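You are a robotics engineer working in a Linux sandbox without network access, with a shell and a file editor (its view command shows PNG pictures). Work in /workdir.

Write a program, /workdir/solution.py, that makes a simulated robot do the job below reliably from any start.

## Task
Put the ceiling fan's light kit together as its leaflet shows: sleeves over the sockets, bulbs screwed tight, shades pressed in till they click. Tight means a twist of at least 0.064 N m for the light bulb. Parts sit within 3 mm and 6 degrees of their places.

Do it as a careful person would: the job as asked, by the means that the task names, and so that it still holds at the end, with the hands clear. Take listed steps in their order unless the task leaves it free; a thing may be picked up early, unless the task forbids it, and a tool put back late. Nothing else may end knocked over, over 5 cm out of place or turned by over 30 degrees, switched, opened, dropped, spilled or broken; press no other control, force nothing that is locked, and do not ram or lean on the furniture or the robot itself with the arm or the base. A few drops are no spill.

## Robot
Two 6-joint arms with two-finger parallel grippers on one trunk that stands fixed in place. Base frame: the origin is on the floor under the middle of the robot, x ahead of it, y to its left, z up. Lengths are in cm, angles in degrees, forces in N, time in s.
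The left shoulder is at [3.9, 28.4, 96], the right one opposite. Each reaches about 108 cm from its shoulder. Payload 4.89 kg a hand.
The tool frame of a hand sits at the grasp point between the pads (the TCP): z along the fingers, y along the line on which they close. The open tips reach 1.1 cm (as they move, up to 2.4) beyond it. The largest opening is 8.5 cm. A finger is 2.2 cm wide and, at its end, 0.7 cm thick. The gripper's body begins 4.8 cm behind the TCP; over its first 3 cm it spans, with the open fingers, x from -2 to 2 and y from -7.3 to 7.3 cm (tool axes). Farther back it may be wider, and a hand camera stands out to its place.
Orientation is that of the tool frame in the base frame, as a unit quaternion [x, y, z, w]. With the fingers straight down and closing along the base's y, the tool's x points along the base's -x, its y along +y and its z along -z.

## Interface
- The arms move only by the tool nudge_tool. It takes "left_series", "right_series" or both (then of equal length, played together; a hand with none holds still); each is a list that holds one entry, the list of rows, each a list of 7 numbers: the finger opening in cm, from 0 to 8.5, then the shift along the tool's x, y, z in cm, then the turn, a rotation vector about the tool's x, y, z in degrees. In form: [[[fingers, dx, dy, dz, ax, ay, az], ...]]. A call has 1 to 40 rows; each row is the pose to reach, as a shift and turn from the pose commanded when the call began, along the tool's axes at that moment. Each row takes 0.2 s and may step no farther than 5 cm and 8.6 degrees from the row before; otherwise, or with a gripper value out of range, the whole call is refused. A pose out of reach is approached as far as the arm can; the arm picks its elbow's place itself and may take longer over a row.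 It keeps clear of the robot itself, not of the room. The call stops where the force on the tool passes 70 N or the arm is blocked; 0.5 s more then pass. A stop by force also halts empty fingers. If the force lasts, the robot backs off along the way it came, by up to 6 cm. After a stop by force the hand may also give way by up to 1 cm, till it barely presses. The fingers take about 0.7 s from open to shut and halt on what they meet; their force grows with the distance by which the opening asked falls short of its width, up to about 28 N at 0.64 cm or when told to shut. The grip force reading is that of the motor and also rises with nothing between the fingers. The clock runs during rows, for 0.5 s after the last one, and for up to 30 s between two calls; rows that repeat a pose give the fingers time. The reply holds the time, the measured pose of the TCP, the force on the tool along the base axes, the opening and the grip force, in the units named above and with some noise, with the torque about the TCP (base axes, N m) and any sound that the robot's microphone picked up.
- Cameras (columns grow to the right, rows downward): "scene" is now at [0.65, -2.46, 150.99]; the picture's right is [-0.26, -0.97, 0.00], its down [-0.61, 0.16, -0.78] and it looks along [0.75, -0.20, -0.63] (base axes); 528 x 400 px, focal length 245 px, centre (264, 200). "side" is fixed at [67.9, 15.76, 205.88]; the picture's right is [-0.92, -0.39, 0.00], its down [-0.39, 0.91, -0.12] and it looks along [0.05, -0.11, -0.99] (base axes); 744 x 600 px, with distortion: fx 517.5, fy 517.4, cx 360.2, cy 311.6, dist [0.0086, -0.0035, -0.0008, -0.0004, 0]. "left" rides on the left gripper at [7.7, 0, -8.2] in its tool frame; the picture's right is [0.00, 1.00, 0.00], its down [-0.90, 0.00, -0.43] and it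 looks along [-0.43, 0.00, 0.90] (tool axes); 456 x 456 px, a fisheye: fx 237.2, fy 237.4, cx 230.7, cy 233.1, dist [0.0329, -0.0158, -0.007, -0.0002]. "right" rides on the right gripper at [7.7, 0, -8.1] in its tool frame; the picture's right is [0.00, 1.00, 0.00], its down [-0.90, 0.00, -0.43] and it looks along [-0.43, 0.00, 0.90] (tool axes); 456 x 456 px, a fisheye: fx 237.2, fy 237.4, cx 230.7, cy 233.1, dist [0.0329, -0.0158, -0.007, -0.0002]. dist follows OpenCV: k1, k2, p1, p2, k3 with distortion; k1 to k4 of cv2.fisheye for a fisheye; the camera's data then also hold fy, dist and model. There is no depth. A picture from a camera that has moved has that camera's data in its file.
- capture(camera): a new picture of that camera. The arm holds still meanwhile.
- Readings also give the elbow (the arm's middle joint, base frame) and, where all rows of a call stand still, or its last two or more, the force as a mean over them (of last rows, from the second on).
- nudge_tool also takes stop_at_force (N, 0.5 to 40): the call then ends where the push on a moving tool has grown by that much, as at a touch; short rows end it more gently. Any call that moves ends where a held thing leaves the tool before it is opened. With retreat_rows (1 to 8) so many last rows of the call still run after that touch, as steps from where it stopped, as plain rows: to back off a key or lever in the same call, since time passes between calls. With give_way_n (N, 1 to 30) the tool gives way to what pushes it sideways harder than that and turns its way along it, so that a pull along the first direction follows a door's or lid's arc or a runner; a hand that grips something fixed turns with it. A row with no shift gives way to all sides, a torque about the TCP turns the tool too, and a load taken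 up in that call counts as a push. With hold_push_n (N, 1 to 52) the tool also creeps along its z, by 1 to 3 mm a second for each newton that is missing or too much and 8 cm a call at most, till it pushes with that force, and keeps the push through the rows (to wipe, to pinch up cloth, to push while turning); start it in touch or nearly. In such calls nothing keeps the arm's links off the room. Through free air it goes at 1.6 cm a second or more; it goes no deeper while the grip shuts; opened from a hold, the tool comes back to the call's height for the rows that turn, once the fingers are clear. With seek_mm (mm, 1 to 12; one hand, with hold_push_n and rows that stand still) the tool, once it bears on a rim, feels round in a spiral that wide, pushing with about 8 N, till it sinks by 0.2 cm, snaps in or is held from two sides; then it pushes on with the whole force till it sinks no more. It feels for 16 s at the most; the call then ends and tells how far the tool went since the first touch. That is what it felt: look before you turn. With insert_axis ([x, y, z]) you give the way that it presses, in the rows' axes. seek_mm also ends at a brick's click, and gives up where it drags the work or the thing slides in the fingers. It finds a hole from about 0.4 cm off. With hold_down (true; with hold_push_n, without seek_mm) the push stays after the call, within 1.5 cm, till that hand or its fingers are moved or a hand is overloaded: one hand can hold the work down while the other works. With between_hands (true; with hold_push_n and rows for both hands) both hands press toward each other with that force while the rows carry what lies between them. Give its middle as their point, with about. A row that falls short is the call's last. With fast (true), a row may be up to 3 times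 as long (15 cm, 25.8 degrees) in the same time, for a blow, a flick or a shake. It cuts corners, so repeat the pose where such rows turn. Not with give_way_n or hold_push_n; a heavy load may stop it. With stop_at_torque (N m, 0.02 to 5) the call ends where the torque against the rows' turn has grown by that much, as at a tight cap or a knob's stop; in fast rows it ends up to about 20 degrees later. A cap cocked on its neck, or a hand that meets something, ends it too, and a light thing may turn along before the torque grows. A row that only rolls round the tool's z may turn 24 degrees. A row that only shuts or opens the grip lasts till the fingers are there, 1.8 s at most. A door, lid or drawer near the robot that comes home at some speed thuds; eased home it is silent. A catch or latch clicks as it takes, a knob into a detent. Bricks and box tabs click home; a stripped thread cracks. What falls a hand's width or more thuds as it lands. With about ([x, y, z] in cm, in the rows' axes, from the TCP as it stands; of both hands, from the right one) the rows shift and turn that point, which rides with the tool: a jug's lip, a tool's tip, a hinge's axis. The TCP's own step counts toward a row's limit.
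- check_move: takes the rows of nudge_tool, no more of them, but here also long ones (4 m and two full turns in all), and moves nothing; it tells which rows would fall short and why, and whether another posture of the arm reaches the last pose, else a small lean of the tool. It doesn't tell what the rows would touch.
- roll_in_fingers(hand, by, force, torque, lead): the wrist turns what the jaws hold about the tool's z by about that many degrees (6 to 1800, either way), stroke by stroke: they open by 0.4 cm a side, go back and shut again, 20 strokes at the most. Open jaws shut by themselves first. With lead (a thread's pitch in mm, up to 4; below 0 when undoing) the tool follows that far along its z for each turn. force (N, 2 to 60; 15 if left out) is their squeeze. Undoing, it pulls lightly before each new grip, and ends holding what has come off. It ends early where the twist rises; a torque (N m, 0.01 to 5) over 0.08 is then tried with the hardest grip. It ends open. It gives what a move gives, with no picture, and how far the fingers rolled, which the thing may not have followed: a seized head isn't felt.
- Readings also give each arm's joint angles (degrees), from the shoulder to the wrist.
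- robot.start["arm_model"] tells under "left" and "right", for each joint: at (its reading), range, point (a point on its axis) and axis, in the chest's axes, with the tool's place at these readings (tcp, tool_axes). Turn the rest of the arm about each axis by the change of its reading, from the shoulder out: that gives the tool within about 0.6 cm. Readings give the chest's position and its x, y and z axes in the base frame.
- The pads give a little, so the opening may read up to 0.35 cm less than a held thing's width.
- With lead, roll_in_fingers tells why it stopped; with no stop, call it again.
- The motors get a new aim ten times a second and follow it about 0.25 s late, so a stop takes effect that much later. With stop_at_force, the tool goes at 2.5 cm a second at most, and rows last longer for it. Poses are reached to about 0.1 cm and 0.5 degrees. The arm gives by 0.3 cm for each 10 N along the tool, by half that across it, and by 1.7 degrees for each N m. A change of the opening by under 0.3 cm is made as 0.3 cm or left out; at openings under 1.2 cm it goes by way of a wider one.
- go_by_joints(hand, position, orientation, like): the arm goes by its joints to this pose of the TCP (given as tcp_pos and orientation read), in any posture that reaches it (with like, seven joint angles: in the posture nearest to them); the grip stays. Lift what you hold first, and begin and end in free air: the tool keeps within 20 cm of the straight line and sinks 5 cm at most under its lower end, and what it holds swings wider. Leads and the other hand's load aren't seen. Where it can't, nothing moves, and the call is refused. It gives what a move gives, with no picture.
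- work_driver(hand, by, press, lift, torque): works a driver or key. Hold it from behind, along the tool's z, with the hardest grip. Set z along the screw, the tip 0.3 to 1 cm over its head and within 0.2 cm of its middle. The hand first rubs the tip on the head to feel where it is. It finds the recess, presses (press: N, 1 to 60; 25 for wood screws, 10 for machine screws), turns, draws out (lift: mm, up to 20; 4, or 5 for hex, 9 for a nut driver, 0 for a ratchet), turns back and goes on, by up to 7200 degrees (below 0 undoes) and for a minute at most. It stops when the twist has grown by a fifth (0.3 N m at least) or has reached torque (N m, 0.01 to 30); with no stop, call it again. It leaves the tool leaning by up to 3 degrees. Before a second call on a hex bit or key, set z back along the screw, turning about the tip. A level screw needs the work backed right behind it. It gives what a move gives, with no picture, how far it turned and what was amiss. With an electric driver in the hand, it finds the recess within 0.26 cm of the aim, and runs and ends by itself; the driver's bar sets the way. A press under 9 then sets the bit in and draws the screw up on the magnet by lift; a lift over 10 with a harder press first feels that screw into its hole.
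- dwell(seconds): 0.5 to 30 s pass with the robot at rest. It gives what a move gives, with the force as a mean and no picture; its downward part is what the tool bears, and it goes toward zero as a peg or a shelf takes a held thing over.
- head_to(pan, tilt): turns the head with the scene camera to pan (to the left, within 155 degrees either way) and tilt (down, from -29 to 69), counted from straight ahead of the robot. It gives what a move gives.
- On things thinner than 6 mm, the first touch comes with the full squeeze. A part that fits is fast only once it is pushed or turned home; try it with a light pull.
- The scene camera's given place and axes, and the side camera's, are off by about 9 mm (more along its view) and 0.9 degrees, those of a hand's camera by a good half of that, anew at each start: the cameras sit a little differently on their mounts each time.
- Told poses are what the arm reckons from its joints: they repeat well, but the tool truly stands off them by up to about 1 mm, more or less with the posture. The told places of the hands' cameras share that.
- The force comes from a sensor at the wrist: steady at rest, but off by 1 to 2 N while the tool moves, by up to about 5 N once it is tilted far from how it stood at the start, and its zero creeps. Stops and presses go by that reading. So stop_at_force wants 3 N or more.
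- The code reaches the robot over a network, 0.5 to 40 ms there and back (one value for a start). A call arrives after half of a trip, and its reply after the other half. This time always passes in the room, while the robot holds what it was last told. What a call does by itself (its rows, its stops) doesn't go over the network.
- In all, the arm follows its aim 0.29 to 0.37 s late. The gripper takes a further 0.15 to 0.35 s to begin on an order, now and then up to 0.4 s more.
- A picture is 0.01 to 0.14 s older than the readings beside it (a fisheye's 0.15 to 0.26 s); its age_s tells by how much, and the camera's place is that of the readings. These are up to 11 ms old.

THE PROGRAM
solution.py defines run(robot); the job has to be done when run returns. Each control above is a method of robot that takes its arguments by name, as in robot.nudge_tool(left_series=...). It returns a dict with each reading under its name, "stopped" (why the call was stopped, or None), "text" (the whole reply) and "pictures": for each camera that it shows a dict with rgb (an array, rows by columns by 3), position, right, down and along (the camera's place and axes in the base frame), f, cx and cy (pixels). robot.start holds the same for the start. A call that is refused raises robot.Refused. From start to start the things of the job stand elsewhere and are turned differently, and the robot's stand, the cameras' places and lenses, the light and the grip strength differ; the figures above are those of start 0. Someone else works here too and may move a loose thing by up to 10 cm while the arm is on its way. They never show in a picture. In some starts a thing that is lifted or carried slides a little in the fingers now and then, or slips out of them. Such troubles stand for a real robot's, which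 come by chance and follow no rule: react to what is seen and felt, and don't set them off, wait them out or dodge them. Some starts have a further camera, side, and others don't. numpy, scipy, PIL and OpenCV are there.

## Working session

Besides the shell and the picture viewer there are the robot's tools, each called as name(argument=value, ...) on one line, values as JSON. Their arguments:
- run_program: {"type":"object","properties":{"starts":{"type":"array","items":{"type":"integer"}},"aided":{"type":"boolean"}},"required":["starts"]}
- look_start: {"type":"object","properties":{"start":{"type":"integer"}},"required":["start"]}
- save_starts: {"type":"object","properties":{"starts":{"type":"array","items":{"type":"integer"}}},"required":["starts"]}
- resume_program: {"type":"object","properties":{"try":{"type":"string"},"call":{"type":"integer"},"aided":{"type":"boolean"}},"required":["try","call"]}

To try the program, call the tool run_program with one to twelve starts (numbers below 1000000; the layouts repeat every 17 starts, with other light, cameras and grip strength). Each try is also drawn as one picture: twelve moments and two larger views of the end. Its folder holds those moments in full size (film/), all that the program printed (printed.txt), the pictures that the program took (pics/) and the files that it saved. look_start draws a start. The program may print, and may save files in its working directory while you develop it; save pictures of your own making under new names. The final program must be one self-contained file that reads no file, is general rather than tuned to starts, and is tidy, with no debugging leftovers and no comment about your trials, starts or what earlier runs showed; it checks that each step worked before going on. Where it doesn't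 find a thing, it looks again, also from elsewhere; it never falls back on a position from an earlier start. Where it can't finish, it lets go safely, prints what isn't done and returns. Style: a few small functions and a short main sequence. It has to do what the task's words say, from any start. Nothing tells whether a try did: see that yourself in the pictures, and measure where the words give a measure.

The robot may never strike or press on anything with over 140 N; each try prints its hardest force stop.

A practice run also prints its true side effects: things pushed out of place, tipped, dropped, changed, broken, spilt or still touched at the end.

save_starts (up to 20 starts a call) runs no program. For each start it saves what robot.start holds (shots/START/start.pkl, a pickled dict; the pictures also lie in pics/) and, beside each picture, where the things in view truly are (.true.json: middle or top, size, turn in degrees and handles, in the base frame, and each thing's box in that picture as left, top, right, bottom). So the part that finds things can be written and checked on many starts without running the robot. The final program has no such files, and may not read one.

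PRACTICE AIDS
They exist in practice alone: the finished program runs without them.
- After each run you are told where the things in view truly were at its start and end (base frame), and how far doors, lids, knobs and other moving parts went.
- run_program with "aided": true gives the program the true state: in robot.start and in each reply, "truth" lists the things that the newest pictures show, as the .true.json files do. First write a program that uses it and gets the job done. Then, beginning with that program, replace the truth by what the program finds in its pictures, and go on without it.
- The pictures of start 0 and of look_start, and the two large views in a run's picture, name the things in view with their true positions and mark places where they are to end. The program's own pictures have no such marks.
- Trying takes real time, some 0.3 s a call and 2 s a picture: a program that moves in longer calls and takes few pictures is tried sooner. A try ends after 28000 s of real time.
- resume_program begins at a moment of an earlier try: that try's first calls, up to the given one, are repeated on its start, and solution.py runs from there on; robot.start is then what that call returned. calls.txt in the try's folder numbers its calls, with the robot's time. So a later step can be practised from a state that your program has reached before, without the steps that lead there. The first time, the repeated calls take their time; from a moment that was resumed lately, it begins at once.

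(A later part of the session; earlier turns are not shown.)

run_program(starts=[72,73,74,75,76,77,78,79,80,81,82,83])

```text
start 72: the program ran to its end; ended at 1018 s after 497 calls; force stops 0; side effects: none; picture: runs/049_start72/film.png
truly, at the start (base frame, cm): fan light fitter middle [83.4, -17.1, 89.6], turned -98.0 degrees; socket sleeve middle [71.2, 14.4, 87.5], turned 31.0 degrees; socket sleeve middle [80.1, 13.2, 87.5], turned 0.0 degrees; socket sleeve middle [98.1, 0.7, 87.5], turned -3.0 degrees; light bulb middle [73.5, 4.9, 90.5], turned 6.0 degrees; bell shade middle [76.9, -36.9, 90.2], turned -2.0 degrees; light bulb middle [80.0, 5.6, 90.5], turned 6.0 degrees; bell shade middle [92.9, -36.9, 90.2], turned -5.0 degrees; light bulb middle [86.5, 6.3, 90.5], turned 6.0 degrees; bell shade middle [81.5, -53.1, 90.2], turned -24.0 degrees; bulb holder middle [80.0, 5.6, 86.9], turned -84.0 degrees; light kit leaflet middle [89.9, 37.9, 99.1], turned -84.0 degrees
truly, at the end (base frame, cm): fan light fitter middle [83.5, -17.3, 89.6], turned -94.0 degrees; socket sleeve middle [89.7, -17.7, 91.5], turned 36.0 degrees; socket sleeve middle [77.9, -9.7, 91.5], turned -36.0 degrees; socket sleeve middle [77.0, -24.0, 91.5], turned -32.0 degrees; light bulb middle [89.7, -17.7, 96.0], turned 79.0 degrees; bell shade middle [89.7, -17.7, 94.2], turned 41.0 degrees; light bulb middle [77.9, -9.8, 96.0], turned 73.0 degrees; bell shade middle [76.9, -23.9, 94.2], turned 12.0 degrees; light bulb middle [76.9, -23.9, 96.0], turned 50.0 degrees; bell shade middle [77.9, -9.8, 94.2], turned -23.0 degrees
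truly, parts that move: hall chest first right drawer slides from 0 (shut) to 300 (open) mm: 0 at the start, 0 to 0 on the way, 0 at the end; hall chest first centre drawer slides from 0 (shut) to 300 (open) mm: 0 at the start, 0 to 0 on the way, 0 at the end; hall chest first left drawer slides from 0 (shut) to 300 (open) mm: 0 at the start, 0 to 0 on the way, 0 at the end; hall chest second centre drawer slides from 0 (shut) to 300 (open) mm: 0 at the start, 0 to 0 on the way, 0 at the end; hall chest second left drawer slides from 0 (shut) to 300 (open) mm: 0 at the start, 0 to 0 on the way, 0 at the end; hall chest second right drawer slides from 0 (shut) to 300 (open) mm: 0 at the start, 0 to 0 on the way, 0 at the end
sleeve 3: the sleeve is not where it was
bulb 1: tight with 0.19 N m
bulb 2: tight with 0.20 N m
bulb 3: tight with 0.19 N m
The light kit is together.

start 73: the program ran to its end; ended at 991 s after 483 calls; force stops 0; side effects: none; picture: runs/049_start73/film.png
truly, at the start (base frame, cm): fan light fitter middle [86.3, -18.8, 89.6], turned -80.0 degrees; socket sleeve middle [73.3, 12.5, 87.5], turned -16.0 degrees; socket sleeve middle [89.0, 8.6, 87.5], turned -7.0 degrees; socket sleeve middle [83.4, 11.4, 87.5], turned -20.0 degrees; light bulb middle [72.6, 1.5, 90.5], turned -8.0 degrees; bell shade middle [73.2, -38.0, 90.2], turned 6.0 degrees; light bulb middle [79.0, 0.5, 90.5], turned -8.0 degrees; bell shade middle [90.1, -38.3, 90.2], turned -4.0 degrees; light bulb middle [85.4, -0.4, 90.5], turned -8.0 degrees; bell shade middle [91.1, -53.3, 90.2], turned 2.0 degrees; bulb holder middle [79.0, 0.5, 86.9], turned -98.0 degrees
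truly, at the end (base frame, cm): fan light fitter middle [85.4, -17.9, 89.6], turned -80.0 degrees; socket sleeve middle [91.5, -16.8, 91.5], turned -19.0 degrees; socket sleeve middle [80.8, -26.0, 91.5], turned -6.0 degrees; socket sleeve middle [78.2, -12.0, 91.5], turned -38.0 degrees; light bulb middle [91.5, -16.8, 96.0], turned 63.0 degrees; bell shade middle [91.5, -16.8, 94.2], turned 51.0 degrees; light bulb middle [78.2, -12.0, 96.0], turned 75.0 degrees; bell shade middle [78.2, -12.0, 94.2], turned 9.0 degrees; light bulb middle [80.7, -26.0, 96.0], turned 41.0 degrees; bell shade middle [80.7, -26.0, 94.2], turned 26.0 degrees
truly, parts that move: hall chest first right drawer slides from 0 (shut) to 300 (open) mm: 0 at the start, 0 to 0 on the way, 0 at the end; hall chest first centre drawer slides from 0 (shut) to 300 (open) mm: 0 at the start, 0 to 0 on the way, 0 at the end; hall chest first left drawer slides from 0 (shut) to 300 (open) mm: 0 at the start, 0 to 0 on the way, 0 at the end; hall chest second centre drawer slides from 0 (shut) to 300 (open) mm: 0 at the start, 0 to 0 on the way, 0 at the end; hall chest second right drawer slides from 0 (shut) to 300 (open) mm: 0 at the start, 0 to 0 on the way, 0 at the end
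bulb 1: tight with 0.23 N m
bulb 2: tight with 0.22 N m
bulb 3: tight with 0.26 N m
The light kit is together.

start 74: the program ran to its end; ended at 1035 s after 504 calls; force stops 0; side effects: none; picture: runs/049_start74/film.png
truly, at the start (base frame, cm): fan light fitter middle [83.8, -19.4, 89.6], turned -91.0 degrees; socket sleeve middle [80.8, 8.6, 87.5], turned -18.0 degrees; socket sleeve middle [78.2, 16.4, 87.5], turned 17.0 degrees; socket sleeve middle [76.0, 5.5, 87.5], turned 11.0 degrees; light bulb middle [73.6, -1.8, 90.5], turned 0.0 degrees; bell shade middle [74.3, -37.1, 90.2], turned -6.0 degrees; light bulb middle [80.1, -1.7, 90.5], turned 0.0 degrees; bell shade middle [97.3, -38.9, 90.2], turned 6.0 degrees; light bulb middle [86.6, -1.7, 90.5], turned 0.0 degrees; bell shade middle [89.6, -55.0, 90.2], turned 20.0 degrees; bulb holder middle [80.1, -1.7, 86.9], turned -90.0 degrees
truly, at the end (base frame, cm): fan light fitter middle [83.4, -18.6, 89.6], turned -91.0 degrees; socket sleeve middle [77.4, -11.5, 91.5], turned -54.0 degrees; socket sleeve middle [77.3, -25.6, 91.5], turned -7.0 degrees; socket sleeve middle [89.6, -18.7, 91.5], turned -38.0 degrees; light bulb middle [89.6, -18.6, 96.0], turned 74.0 degrees; bell shade middle [89.6, -18.6, 94.2], turned 37.0 degrees; light bulb middle [77.4, -11.4, 96.0], turned 73.0 degrees; bell shade middle [77.3, -25.6, 94.2], turned 30.0 degrees; light bulb middle [77.3, -25.6, 96.0], turned 46.0 degrees; bell shade middle [77.4, -11.4, 94.2], turned 36.0 degrees
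truly, parts that move: hall chest first right drawer slides from 0 (shut) to 300 (open) mm: 0 at the start, 0 to 0 on the way, 0 at the end; hall chest first centre drawer slides from 0 (shut) to 300 (open) mm: 0 at the start, 0 to 0 on the way, 0 at the end; hall chest first left drawer slides from 0 (shut) to 300 (open) mm: 0 at the start, 0 to 0 on the way, 0 at the end; hall chest second centre drawer slides from 0 (shut) to 300 (open) mm: 0 at the start, 0 to 0 on the way, 0 at the end; hall chest second left drawer slides from 0 (shut) to 300 (open) mm: 0 at the start, 0 to 0 on the way, 0 at the end; hall chest second right drawer slides from 0 (shut) to 300 (open) mm: 0 at the start, 0 to 0 on the way, 0 at the end
bulb 1: tight with 0.19 N m
bulb 2: tight with 0.26 N m
bulb 3: tight with 0.27 N m
The light kit is together.

start 75: the program ran to its end; ended at 1067 s after 510 calls; force stops 0; side effects: none; picture: runs/049_start75/film.png
truly, at the start (base frame, cm): fan light fitter middle [87.9, -14.1, 89.6], turned -58.0 degrees; socket sleeve middle [69.9, 15.8, 87.5], turned -20.0 degrees; socket sleeve middle [78.0, 14.8, 87.5], turned -29.0 degrees; socket sleeve middle [87.0, 13.0, 87.5], turned 0.0 degrees; light bulb middle [77.1, 6.7, 90.5], turned 2.0 degrees; bell shade middle [76.0, -37.4, 90.2], turned 3.0 degrees; light bulb middle [83.6, 6.9, 90.5], turned 2.0 degrees; bell shade middle [97.7, -40.0, 90.2], turned -1.0 degrees; light bulb middle [90.1, 7.1, 90.5], turned 2.0 degrees; bell shade middle [84.7, -51.5, 90.2], turned -11.0 degrees; light kit leaflet middle [94.3, 37.5, 99.1], turned -91.0 degrees; bulb holder middle [83.6, 6.9, 86.9], turned -88.0 degrees
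truly, at the end (base frame, cm): fan light fitter middle [87.6, -14.4, 89.6], turned -58.0 degrees; socket sleeve middle [92.8, -11.1, 91.5], turned -21.0 degrees; socket sleeve middle [86.3, -23.6, 91.5], turned -67.0 degrees; socket sleeve middle [78.7, -11.6, 91.5], turned -6.0 degrees; light bulb middle [92.9, -11.1, 96.0], turned 53.0 degrees; bell shade middle [92.9, -11.1, 94.2], turned 13.0 degrees; light bulb middle [86.2, -23.6, 96.0], turned 48.0 degrees; bell shade middle [78.7, -11.6, 94.2], turned 11.0 degrees; light bulb middle [78.7, -11.6, 96.0], turned 33.0 degrees; bell shade middle [86.2, -23.6, 94.2], turned 3.0 degrees
truly, parts that move: hall chest first right drawer slides from 0 (shut) to 300 (open) mm: 0 at the start, 0 to 0 on the way, 0 at the end; hall chest first centre drawer slides from 0 (shut) to 300 (open) mm: 0 at the start, 0 to 0 on the way, 0 at the end; hall chest first left drawer slides from 0 (shut) to 300 (open) mm: 0 at the start, 0 to 0 on the way, 0 at the end; hall chest second centre drawer slides from 0 (shut) to 300 (open) mm: 0 at the start, 0 to 0 on the way, 0 at the end; hall chest second left drawer slides from 0 (shut) to 300 (open) mm: 0 at the start, 0 to 0 on the way, 0 at the end; hall chest second right drawer slides from 0 (shut) to 300 (open) mm: 0 at the start, 0 to 0 on the way, 0 at the end
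bulb 1: tight with 0.26 N m
bulb 2: tight with 0.28 N m
bulb 3: tight with 0.21 N m
The light kit is together.

start 76: the program ran to its end; ended at 1120 s after 523 calls; force stops 0; side effects: none; picture: runs/049_start76/film.png
truly, at the start (base frame, cm): fan light fitter middle [80.4, -16.2, 89.6], turned -123.0 degrees; socket sleeve middle [71.9, 14.2, 87.5], turned -11.0 degrees; socket sleeve middle [80.0, 12.9, 87.5], turned -3.0 degrees; socket sleeve middle [94.8, 3.1, 87.5], turned -25.0 degrees; light bulb middle [74.4, 2.6, 90.5], turned 12.0 degrees; bell shade middle [73.5, -37.7, 90.2], turned -4.0 degrees; light bulb middle [80.8, 3.9, 90.5], turned 12.0 degrees; bell shade middle [87.7, -37.5, 90.2], turned -17.0 degrees; light bulb middle [87.2, 5.3, 90.5], turned 12.0 degrees; bell shade middle [93.8, -53.2, 90.2], turned 26.0 degrees; light kit leaflet middle [87.1, 36.9, 99.1], turned -90.0 degrees
truly, at the end (base frame, cm): fan light fitter middle [80.5, -16.7, 89.6], turned -123.0 degrees; socket sleeve middle [85.6, -20.1, 91.5], turned -5.0 degrees; socket sleeve middle [79.3, -7.5, 91.5], turned -9.0 degrees; socket sleeve middle [71.5, -19.3, 91.5], turned -27.0 degrees; light bulb middle [85.6, -20.1, 96.0], turned 60.0 degrees; bell shade middle [85.6, -20.1, 94.2], turned 27.0 degrees; light bulb middle [79.3, -7.4, 96.0], turned 82.0 degrees; bell shade middle [79.3, -7.4, 94.2], turned -29.0 degrees; light bulb middle [71.5, -19.3, 96.0], turned 66.0 degrees; bell shade middle [71.5, -19.3, 94.2], turned 57.0 degrees
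truly, parts that move: hall chest first right drawer slides from 0 (shut) to 300 (open) mm: 0 at the start, 0 to 0 on the way, 0 at the end; hall chest first centre drawer slides from 0 (shut) to 300 (open) mm: 0 at the start, 0 to 0 on the way, 0 at the end; hall chest first left drawer slides from 0 (shut) to 300 (open) mm: 0 at the start, 0 to 0 on the way, 0 at the end; hall chest second centre drawer slides from 0 (shut) to 300 (open) mm: 0 at the start, 0 to 0 on the way, 0 at the end; hall chest second left drawer slides from 0 (shut) to 300 (open) mm: 0 at the start, 0 to 0 on the way, 0 at the end; hall chest second right drawer slides from 0 (shut) to 300 (open) mm: 0 at the start, 0 to 0 on the way, 0 at the end
sleeve 2: the sleeve is not where it was
bulb 1: tight with 0.24 N m
bulb 2: tight with 0.25 N m
bulb 3: tight with 0.27 N m
The light kit is together.

start 77: the program ran to its end; ended at 1087 s after 529 calls; force stops 0; side effects: none; picture: runs/049_start77/film.png
truly, at the start (base frame, cm): fan light fitter middle [90.3, -17.2, 89.6], turned -63.0 degrees; socket sleeve middle [70.0, 10.7, 87.5], turned -26.0 degrees; socket sleeve middle [78.0, 11.2, 87.5], turned 20.0 degrees; socket sleeve middle [99.3, 2.2, 87.5], turned 1.0 degrees; light bulb middle [69.8, 2.6, 90.5], turned 3.0 degrees; bell shade middle [75.2, -38.0, 90.2], turned 9.0 degrees; light bulb middle [76.3, 3.0, 90.5], turned 3.0 degrees; bell shade middle [95.0, -38.9, 90.2], turned -4.0 degrees; light bulb middle [82.8, 3.4, 90.5], turned 3.0 degrees; bell shade middle [75.3, -53.5, 90.2], turned 9.0 degrees; bulb holder middle [76.3, 3.0, 86.9], turned -87.0 degrees; light kit leaflet middle [83.8, 37.9, 99.1], turned -97.0 degrees
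truly, at the end (base frame, cm): fan light fitter middle [89.9, -17.6, 89.6], turned -64.0 degrees; socket sleeve middle [95.5, -14.9, 91.5], turned 30.0 degrees; socket sleeve middle [87.6, -26.6, 91.5], turned -33.0 degrees; socket sleeve middle [81.4, -13.8, 91.5], turned -10.0 degrees; light bulb middle [95.5, -14.9, 96.0], turned 52.0 degrees; bell shade middle [87.5, -26.6, 94.2], turned 9.0 degrees; light bulb middle [87.5, -26.6, 96.0], turned 61.0 degrees; bell shade middle [81.3, -13.9, 94.2], turned -16.0 degrees; light bulb middle [81.3, -13.9, 96.0], turned 49.0 degrees; bell shade middle [95.5, -14.9, 94.2], turned 10.0 degrees
truly, parts that move: hall chest first right drawer slides from 0 (shut) to 300 (open) mm: 0 at the start, 0 to 0 on the way, 0 at the end; hall chest first centre drawer slides from 0 (shut) to 300 (open) mm: 0 at the start, 0 to 0 on the way, 0 at the end; hall chest first left drawer slides from 0 (shut) to 300 (open) mm: 0 at the start, 0 to 0 on the way, 0 at the end; hall chest second centre drawer slides from 0 (shut) to 300 (open) mm: 0 at the start, 0 to 0 on the way, 0 at the end; hall chest second right drawer slides from 0 (shut) to 300 (open) mm: 0 at the start, 0 to 0 on the way, 0 at the end
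bulb 1: tight with 0.22 N m
bulb 2: tight with 0.24 N m
bulb 3: tight with 0.23 N m
shade 1: the shade is not where it was
The light kit is together.

start 78: the program ran to its end; ended at 987 s after 489 calls; force stops 0; side effects: none; picture: runs/049_start78/film.png
truly, at the start (base frame, cm): fan light fitter middle [85.5, -17.8, 89.6], turned -73.0 degrees; socket sleeve middle [73.2, 17.3, 87.5], turned 5.0 degrees; socket sleeve middle [82.1, 13.5, 87.5], turned -21.0 degrees; socket sleeve middle [99.6, 1.1, 87.5], turned 29.0 degrees; light bulb middle [73.3, 5.8, 90.5], turned -7.0 degrees; bell shade middle [74.1, -37.0, 90.2], turned 1.0 degrees; light bulb middle [79.8, 5.0, 90.5], turned -7.0 degrees; bell shade middle [93.8, -37.0, 90.2], turned 2.0 degrees; light bulb middle [86.2, 4.3, 90.5], turned -7.0 degrees; bell shade middle [89.4, -53.6, 90.2], turned -13.0 degrees; bulb holder middle [79.8, 5.0, 86.9], turned -97.0 degrees; light kit leaflet middle [88.0, 38.5, 99.1], turned -95.0 degrees
truly, at the end (base frame, cm): fan light fitter middle [84.9, -17.4, 89.6], turned -72.0 degrees; socket sleeve middle [90.7, -15.6, 91.5], turned -14.0 degrees; socket sleeve middle [81.4, -26.1, 91.5], turned -65.0 degrees; socket sleeve middle [76.9, -12.7, 91.5], turned 19.0 degrees; light bulb middle [90.8, -15.5, 96.0], turned 73.0 degrees; bell shade middle [90.8, -15.5, 94.2], turned -7.0 degrees; light bulb middle [81.4, -26.1, 96.0], turned 75.0 degrees; bell shade middle [76.8, -12.6, 94.2], turned -16.0 degrees; light bulb middle [76.8, -12.6, 96.0], turned 27.0 degrees; bell shade middle [81.4, -26.1, 94.2], turned 10.0 degrees
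truly, parts that move: hall chest first right drawer slides from 0 (shut) to 300 (open) mm: 0 at the start, 0 to 0 on the way, 0 at the end; hall chest first centre drawer slides from 0 (shut) to 300 (open) mm: 0 at the start, 0 to 0 on the way, 0 at the end; hall chest first left drawer slides from 0 (shut) to 300 (open) mm: 0 at the start, 0 to 0 on the way, 0 at the end; hall chest second centre drawer slides from 0 (shut) to 300 (open) mm: 0 at the start, 0 to 0 on the way, 0 at the end; hall chest second left drawer slides from 0 (shut) to 300 (open) mm: 0 at the start, 0 to 0 on the way, 0 at the end; hall chest second right drawer slides from 0 (shut) to 300 (open) mm: 0 at the start, 0 to 0 on the way, 0 at the end
bulb 1: tight with 0.22 N m
bulb 2: tight with 0.18 N m
bulb 3: tight with 0.18 N m
The light kit is together.

start 79: the program ran to its end; ended at 1035 s after 513 calls; force stops 0; side effects: none; picture: runs/049_start79/film.png
truly, at the start (base frame, cm): fan light fitter middle [91.0, -14.8, 89.6], turned -73.0 degrees; socket sleeve middle [79.5, 17.6, 87.5], turned 9.0 degrees; socket sleeve middle [73.8, 14.8, 87.5], turned -8.0 degrees; socket sleeve middle [93.8, 8.1, 87.5], turned -36.0 degrees; light bulb middle [73.9, 4.3, 90.5], turned 4.0 degrees; bell shade middle [74.2, -36.5, 90.2], turned -3.0 degrees; light bulb middle [80.4, 4.7, 90.5], turned 4.0 degrees; bell shade middle [95.3, -40.5, 90.2], turned -12.0 degrees; light bulb middle [86.9, 5.1, 90.5], turned 4.0 degrees; bell shade middle [78.3, -54.1, 90.2], turned 22.0 degrees
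truly, at the end (base frame, cm): fan light fitter middle [91.1, -14.8, 89.6], turned -74.0 degrees; socket sleeve middle [83.3, -9.8, 91.5], turned -14.0 degrees; socket sleeve middle [97.0, -13.1, 91.5], turned -5.0 degrees; socket sleeve middle [87.2, -23.3, 91.5], turned -55.0 degrees; light bulb middle [97.0, -13.1, 96.0], turned 56.0 degrees; bell shade middle [97.0, -13.1, 94.2], turned -14.0 degrees; light bulb middle [83.2, -9.7, 96.0], turned 75.0 degrees; bell shade middle [87.2, -23.4, 94.2], turned 8.0 degrees; light bulb middle [87.2, -23.4, 96.0], turned 49.0 degrees; bell shade middle [83.2, -9.7, 94.2], turned 31.0 degrees
truly, parts that move: hall chest first right drawer slides from 0 (shut) to 300 (open) mm: 0 at the start, 0 to 0 on the way, 0 at the end; hall chest first centre drawer slides from 0 (shut) to 300 (open) mm: 0 at the start, 0 to 0 on the way, 0 at the end; hall chest first left drawer slides from 0 (shut) to 300 (open) mm: 0 at the start, 0 to 0 on the way, 0 at the end; hall chest second centre drawer slides from 0 (shut) to 300 (open) mm: 0 at the start, 0 to 0 on the way, 0 at the end; hall chest second left drawer slides from 0 (shut) to 300 (open) mm: 0 at the start, 0 to 0 on the way, 0 at the end; hall chest second right drawer slides from 0 (shut) to 300 (open) mm: 0 at the start, 0 to 0 on the way, 0 at the end
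bulb 1: tight with 0.19 N m
bulb 2: tight with 0.18 N m
bulb 3: tight with 0.19 N m
The light kit is together.

start 80: the program ran to its end; ended at 992 s after 480 calls; force stops 0; side effects: none; picture: runs/049_start80/film.png
truly, at the start (base frame, cm): fan light fitter middle [81.3, -18.0, 89.6], turned -78.0 degrees; socket sleeve middle [69.6, 13.3, 87.5], turned 0.0 degrees; socket sleeve middle [74.5, 15.9, 87.5], turned 12.0 degrees; socket sleeve middle [92.6, 13.2, 87.5], turned -38.0 degrees; light bulb middle [73.6, 3.4, 90.5], turned -12.0 degrees; bell shade middle [74.9, -36.8, 90.2], turned 2.0 degrees; light bulb middle [80.0, 2.1, 90.5], turned -12.0 degrees; bell shade middle [92.9, -37.3, 90.2], turned -9.0 degrees; light bulb middle [86.4, 0.8, 90.5], turned -12.0 degrees; bell shade middle [85.1, -55.0, 90.2], turned -24.0 degrees
truly, at the end (base frame, cm): fan light fitter middle [81.1, -18.1, 89.6], turned -80.0 degrees; socket sleeve middle [87.2, -17.1, 91.5], turned -4.0 degrees; socket sleeve middle [73.9, -12.2, 91.5], turned -9.0 degrees; socket sleeve middle [76.3, -26.1, 91.5], turned -115.0 degrees; light bulb middle [87.2, -17.0, 96.0], turned 73.0 degrees; bell shade middle [87.2, -17.0, 94.2], turned 50.0 degrees; light bulb middle [73.8, -12.2, 96.0], turned 61.0 degrees; bell shade middle [76.3, -26.1, 94.2], turned 6.0 degrees; light bulb middle [76.3, -26.1, 96.0], turned 21.0 degrees; bell shade middle [73.8, -12.2, 94.2], turned -11.0 degrees
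truly, parts that move: hall chest first right drawer slides from 0 (shut) to 300 (open) mm: 0 at the start, 0 to 0 on the way, 0 at the end; hall chest first centre drawer slides from 0 (shut) to 300 (open) mm: 0 at the start, 0 to 0 on the way, 0 at the end; hall chest first left drawer slides from 0 (shut) to 300 (open) mm: 0 at the start, 0 to 0 on the way, 0 at the end; hall chest second centre drawer slides from 0 (shut) to 300 (open) mm: 0 at the start, 0 to 0 on the way, 0 at the end; hall chest second left drawer slides from 0 (shut) to 300 (open) mm: 0 at the start, 0 to 0 on the way, 0 at the end; hall chest second right drawer slides from 0 (shut) to 300 (open) mm: 0 at the start, 0 to 0 on the way, 0 at the end
bulb 1: tight with 0.27 N m
bulb 2: tight with 0.28 N m
bulb 3: tight with 0.26 N m
The light kit is together.

start 81: the program ran to its end; ended at 1000 s after 497 calls; force stops 0; side effects: none; picture: runs/049_start81/film.png
truly, at the start (base frame, cm): fan light fitter middle [91.8, -16.1, 89.6], turned -115.0 degrees; socket sleeve middle [69.7, 15.2, 87.5], turned 14.0 degrees; socket sleeve middle [79.0, 12.3, 87.5], turned -19.0 degrees; socket sleeve middle [96.6, 4.7, 87.5], turned 7.0 degrees; light bulb middle [70.4, 2.9, 90.5], turned 9.0 degrees; bell shade middle [72.2, -37.2, 90.2], turned 4.0 degrees; light bulb middle [76.8, 3.9, 90.5], turned 9.0 degrees; bell shade middle [88.9, -38.2, 90.2], turned -6.0 degrees; light bulb middle [83.2, 4.9, 90.5], turned 9.0 degrees; bell shade middle [78.6, -51.9, 90.2], turned -20.0 degrees; bulb holder middle [76.8, 3.9, 86.9], turned -81.0 degrees; light kit leaflet middle [88.5, 37.5, 99.1], turned -93.0 degrees
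truly, at the end (base frame, cm): fan light fitter middle [91.9, -16.4, 89.6], turned -117.0 degrees; socket sleeve middle [97.4, -19.2, 91.5], turned 18.0 degrees; socket sleeve middle [89.7, -7.3, 91.5], turned -46.0 degrees; socket sleeve middle [83.3, -20.0, 91.5], turned -9.0 degrees; light bulb middle [97.5, -19.2, 96.0], turned 48.0 degrees; bell shade middle [97.5, -19.2, 94.2], turned 31.0 degrees; light bulb middle [89.7, -7.3, 96.0], turned 59.0 degrees; bell shade middle [83.3, -20.0, 94.2], turned 5.0 degrees; light bulb middle [83.3, -20.0, 96.0], turned 40.0 degrees; bell shade middle [89.7, -7.3, 94.2], turned -35.0 degrees
truly, parts that move: hall chest first right drawer slides from 0 (shut) to 300 (open) mm: 0 at the start, 0 to 0 on the way, 0 at the end; hall chest first centre drawer slides from 0 (shut) to 300 (open) mm: 0 at the start, 0 to 0 on the way, 0 at the end; hall chest first left drawer slides from 0 (shut) to 300 (open) mm: 0 at the start, 0 to 0 on the way, 0 at the end; hall chest second centre drawer slides from 0 (shut) to 300 (open) mm: 0 at the start, 0 to 0 on the way, 0 at the end; hall chest second right drawer slides from 0 (shut) to 300 (open) mm: 0 at the start, 0 to 0 on the way, 0 at the end
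bulb 1: tight with 0.22 N m
bulb 2: tight with 0.18 N m
bulb 3: tight with 0.24 N m
The light kit is together.

start 82: the program ran to its end; ended at 1068 s after 504 calls; force stops 0; side effects: none; picture: runs/049_start82/film.png
truly, at the start (base frame, cm): fan light fitter middle [81.4, -12.1, 89.6], turned -81.0 degrees; socket sleeve middle [75.5, 13.5, 87.5], turned 11.0 degrees; socket sleeve middle [80.0, 13.0, 87.5], turned 0.0 degrees; socket sleeve middle [95.0, 11.5, 87.5], turned -24.0 degrees; light bulb middle [75.5, 5.4, 90.5], turned 1.0 degrees; bell shade middle [77.0, -38.0, 90.2], turned 3.0 degrees; light bulb middle [82.0, 5.5, 90.5], turned 1.0 degrees; bell shade middle [92.3, -34.1, 90.2], turned -14.0 degrees; light bulb middle [88.5, 5.6, 90.5], turned 1.0 degrees; bell shade middle [87.5, -53.6, 90.2], turned 2.0 degrees; bulb holder middle [82.0, 5.5, 86.9], turned -89.0 degrees
truly, at the end (base frame, cm): fan light fitter middle [81.0, -12.2, 89.6], turned -81.0 degrees; socket sleeve middle [87.0, -11.2, 91.5], turned 51.0 degrees; socket sleeve middle [73.9, -6.1, 91.5], turned -52.0 degrees; socket sleeve middle [76.1, -20.1, 91.5], turned -70.0 degrees; light bulb middle [87.1, -11.2, 96.0], turned 82.0 degrees; bell shade middle [87.1, -11.2, 94.2], turned 51.0 degrees; light bulb middle [73.8, -6.1, 96.0], turned 58.0 degrees; bell shade middle [76.1, -20.2, 94.2], turned 0.0 degrees; light bulb middle [76.1, -20.2, 96.0], turned 34.0 degrees; bell shade middle [73.8, -6.1, 94.2], turned 20.0 degrees
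truly, parts that move: hall chest first right drawer slides from 0 (shut) to 300 (open) mm: 0 at the start, 0 to 0 on the way, 0 at the end; hall chest first centre drawer slides from 0 (shut) to 300 (open) mm: 0 at the start, 0 to 0 on the way, 0 at the end; hall chest first left drawer slides from 0 (shut) to 300 (open) mm: 0 at the start, 0 to 0 on the way, 0 at the end; hall chest second centre drawer slides from 0 (shut) to 300 (open) mm: 0 at the start, 0 to 0 on the way, 0 at the end; hall chest second right drawer slides from 0 (shut) to 300 (open) mm: 0 at the start, 0 to 0 on the way, 0 at the end
bulb 1: tight with 0.48 N m
bulb 2: tight with 0.25 N m
bulb 3: tight with 0.19 N m
The light kit is together.

start 83: the program ran to its end; ended at 1025 s after 480 calls; force stops 0; side effects: none; picture: runs/049_start83/film.png
truly, at the start (base frame, cm): fan light fitter middle [88.4, -17.8, 89.6], turned -74.0 degrees; socket sleeve middle [75.1, 8.2, 87.5], turned 35.0 degrees; socket sleeve middle [75.6, 15.5, 87.5], turned -10.0 degrees; socket sleeve middle [87.0, 8.5, 87.5], turned -23.0 degrees; light bulb middle [74.2, 0.4, 90.5], turned -1.0 degrees; bell shade middle [74.8, -37.6, 90.2], turned 1.0 degrees; light bulb middle [80.7, 0.3, 90.5], turned -1.0 degrees; bell shade middle [98.9, -37.6, 90.2], turned -11.0 degrees; light bulb middle [87.2, 0.2, 90.5], turned -1.0 degrees; bell shade middle [81.7, -50.8, 90.2], turned 19.0 degrees
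truly, at the end (base frame, cm): fan light fitter middle [88.1, -18.1, 89.6], turned -75.0 degrees; socket sleeve middle [94.1, -16.5, 91.5], turned -16.0 degrees; socket sleeve middle [84.0, -26.6, 91.5], turned -35.0 degrees; socket sleeve middle [80.4, -12.9, 91.5], turned -54.0 degrees; light bulb middle [94.1, -16.5, 96.0], turned 56.0 degrees; bell shade middle [94.1, -16.5, 94.2], turned 3.0 degrees; light bulb middle [84.1, -26.6, 96.0], turned 78.0 degrees; bell shade middle [80.4, -12.9, 94.2], turned -25.0 degrees; light bulb middle [80.4, -12.9, 96.0], turned 48.0 degrees; bell shade middle [84.1, -26.6, 94.2], turned 23.0 degrees
truly, parts that move: hall chest first right drawer slides from 0 (shut) to 300 (open) mm: 0 at the start, 0 to 0 on the way, 0 at the end; hall chest first centre drawer slides from 0 (shut) to 300 (open) mm: 0 at the start, 0 to 0 on the way, 0 at the end; hall chest first left drawer slides from 0 (shut) to 300 (open) mm: 0 at the start, 0 to 0 on the way, 0 at the end; hall chest second centre drawer slides from 0 (shut) to 300 (open) mm: 0 at the start, 0 to 0 on the way, 0 at the end; hall chest second left drawer slides from 0 (shut) to 300 (open) mm: 0 at the start, 0 to 0 on the way, 0 at the end; hall chest second right drawer slides from 0 (shut) to 300 (open) mm: 0 at the start, 0 to 0 on the way, 0 at the end
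bulb 1: tight with 0.19 N m
bulb 2: tight with 0.18 N m
bulb 3: tight with 0.27 N m
The light kit is together.
```

View /workdir/runs/049_start77/film.png

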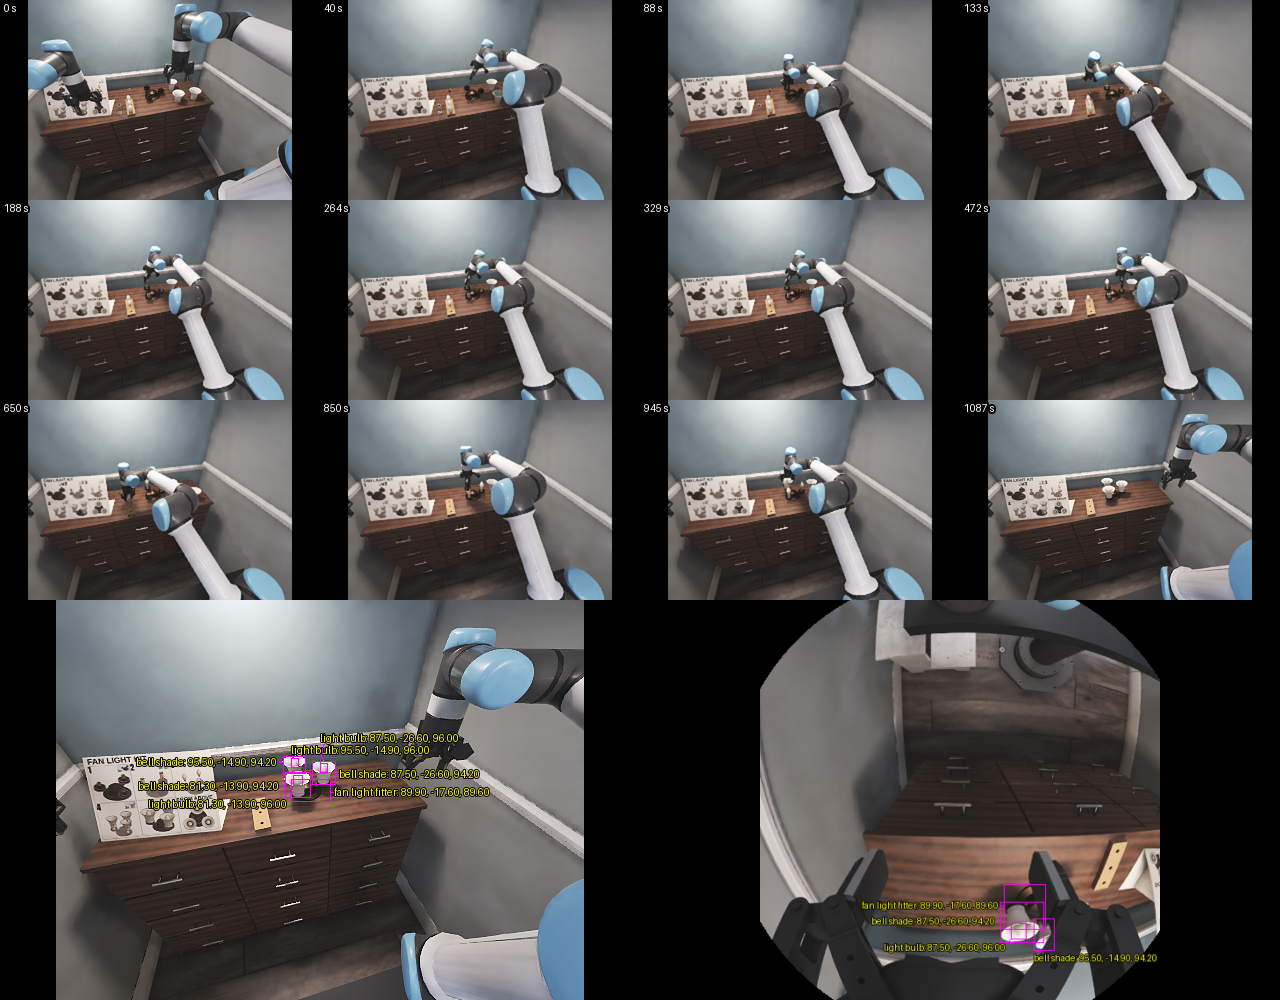

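```bash
cd /workdir; cp solution.py old/final_049.py; cp -r src old/src_049; md5sum solution.py; ls runs/049_start77 | head; tail -3 runs/049_start77/calls.txt | cut -c1-200
```

```text
8408ba8d4974df1d1cb6621e215da6aa  solution.py
calls.txt
film
film.png
pics
printed.txt
solution.py
527 1083.5 s nudge_tool
528 1084.8 s nudge_tool
529 1086.6 s nudge_tool
```

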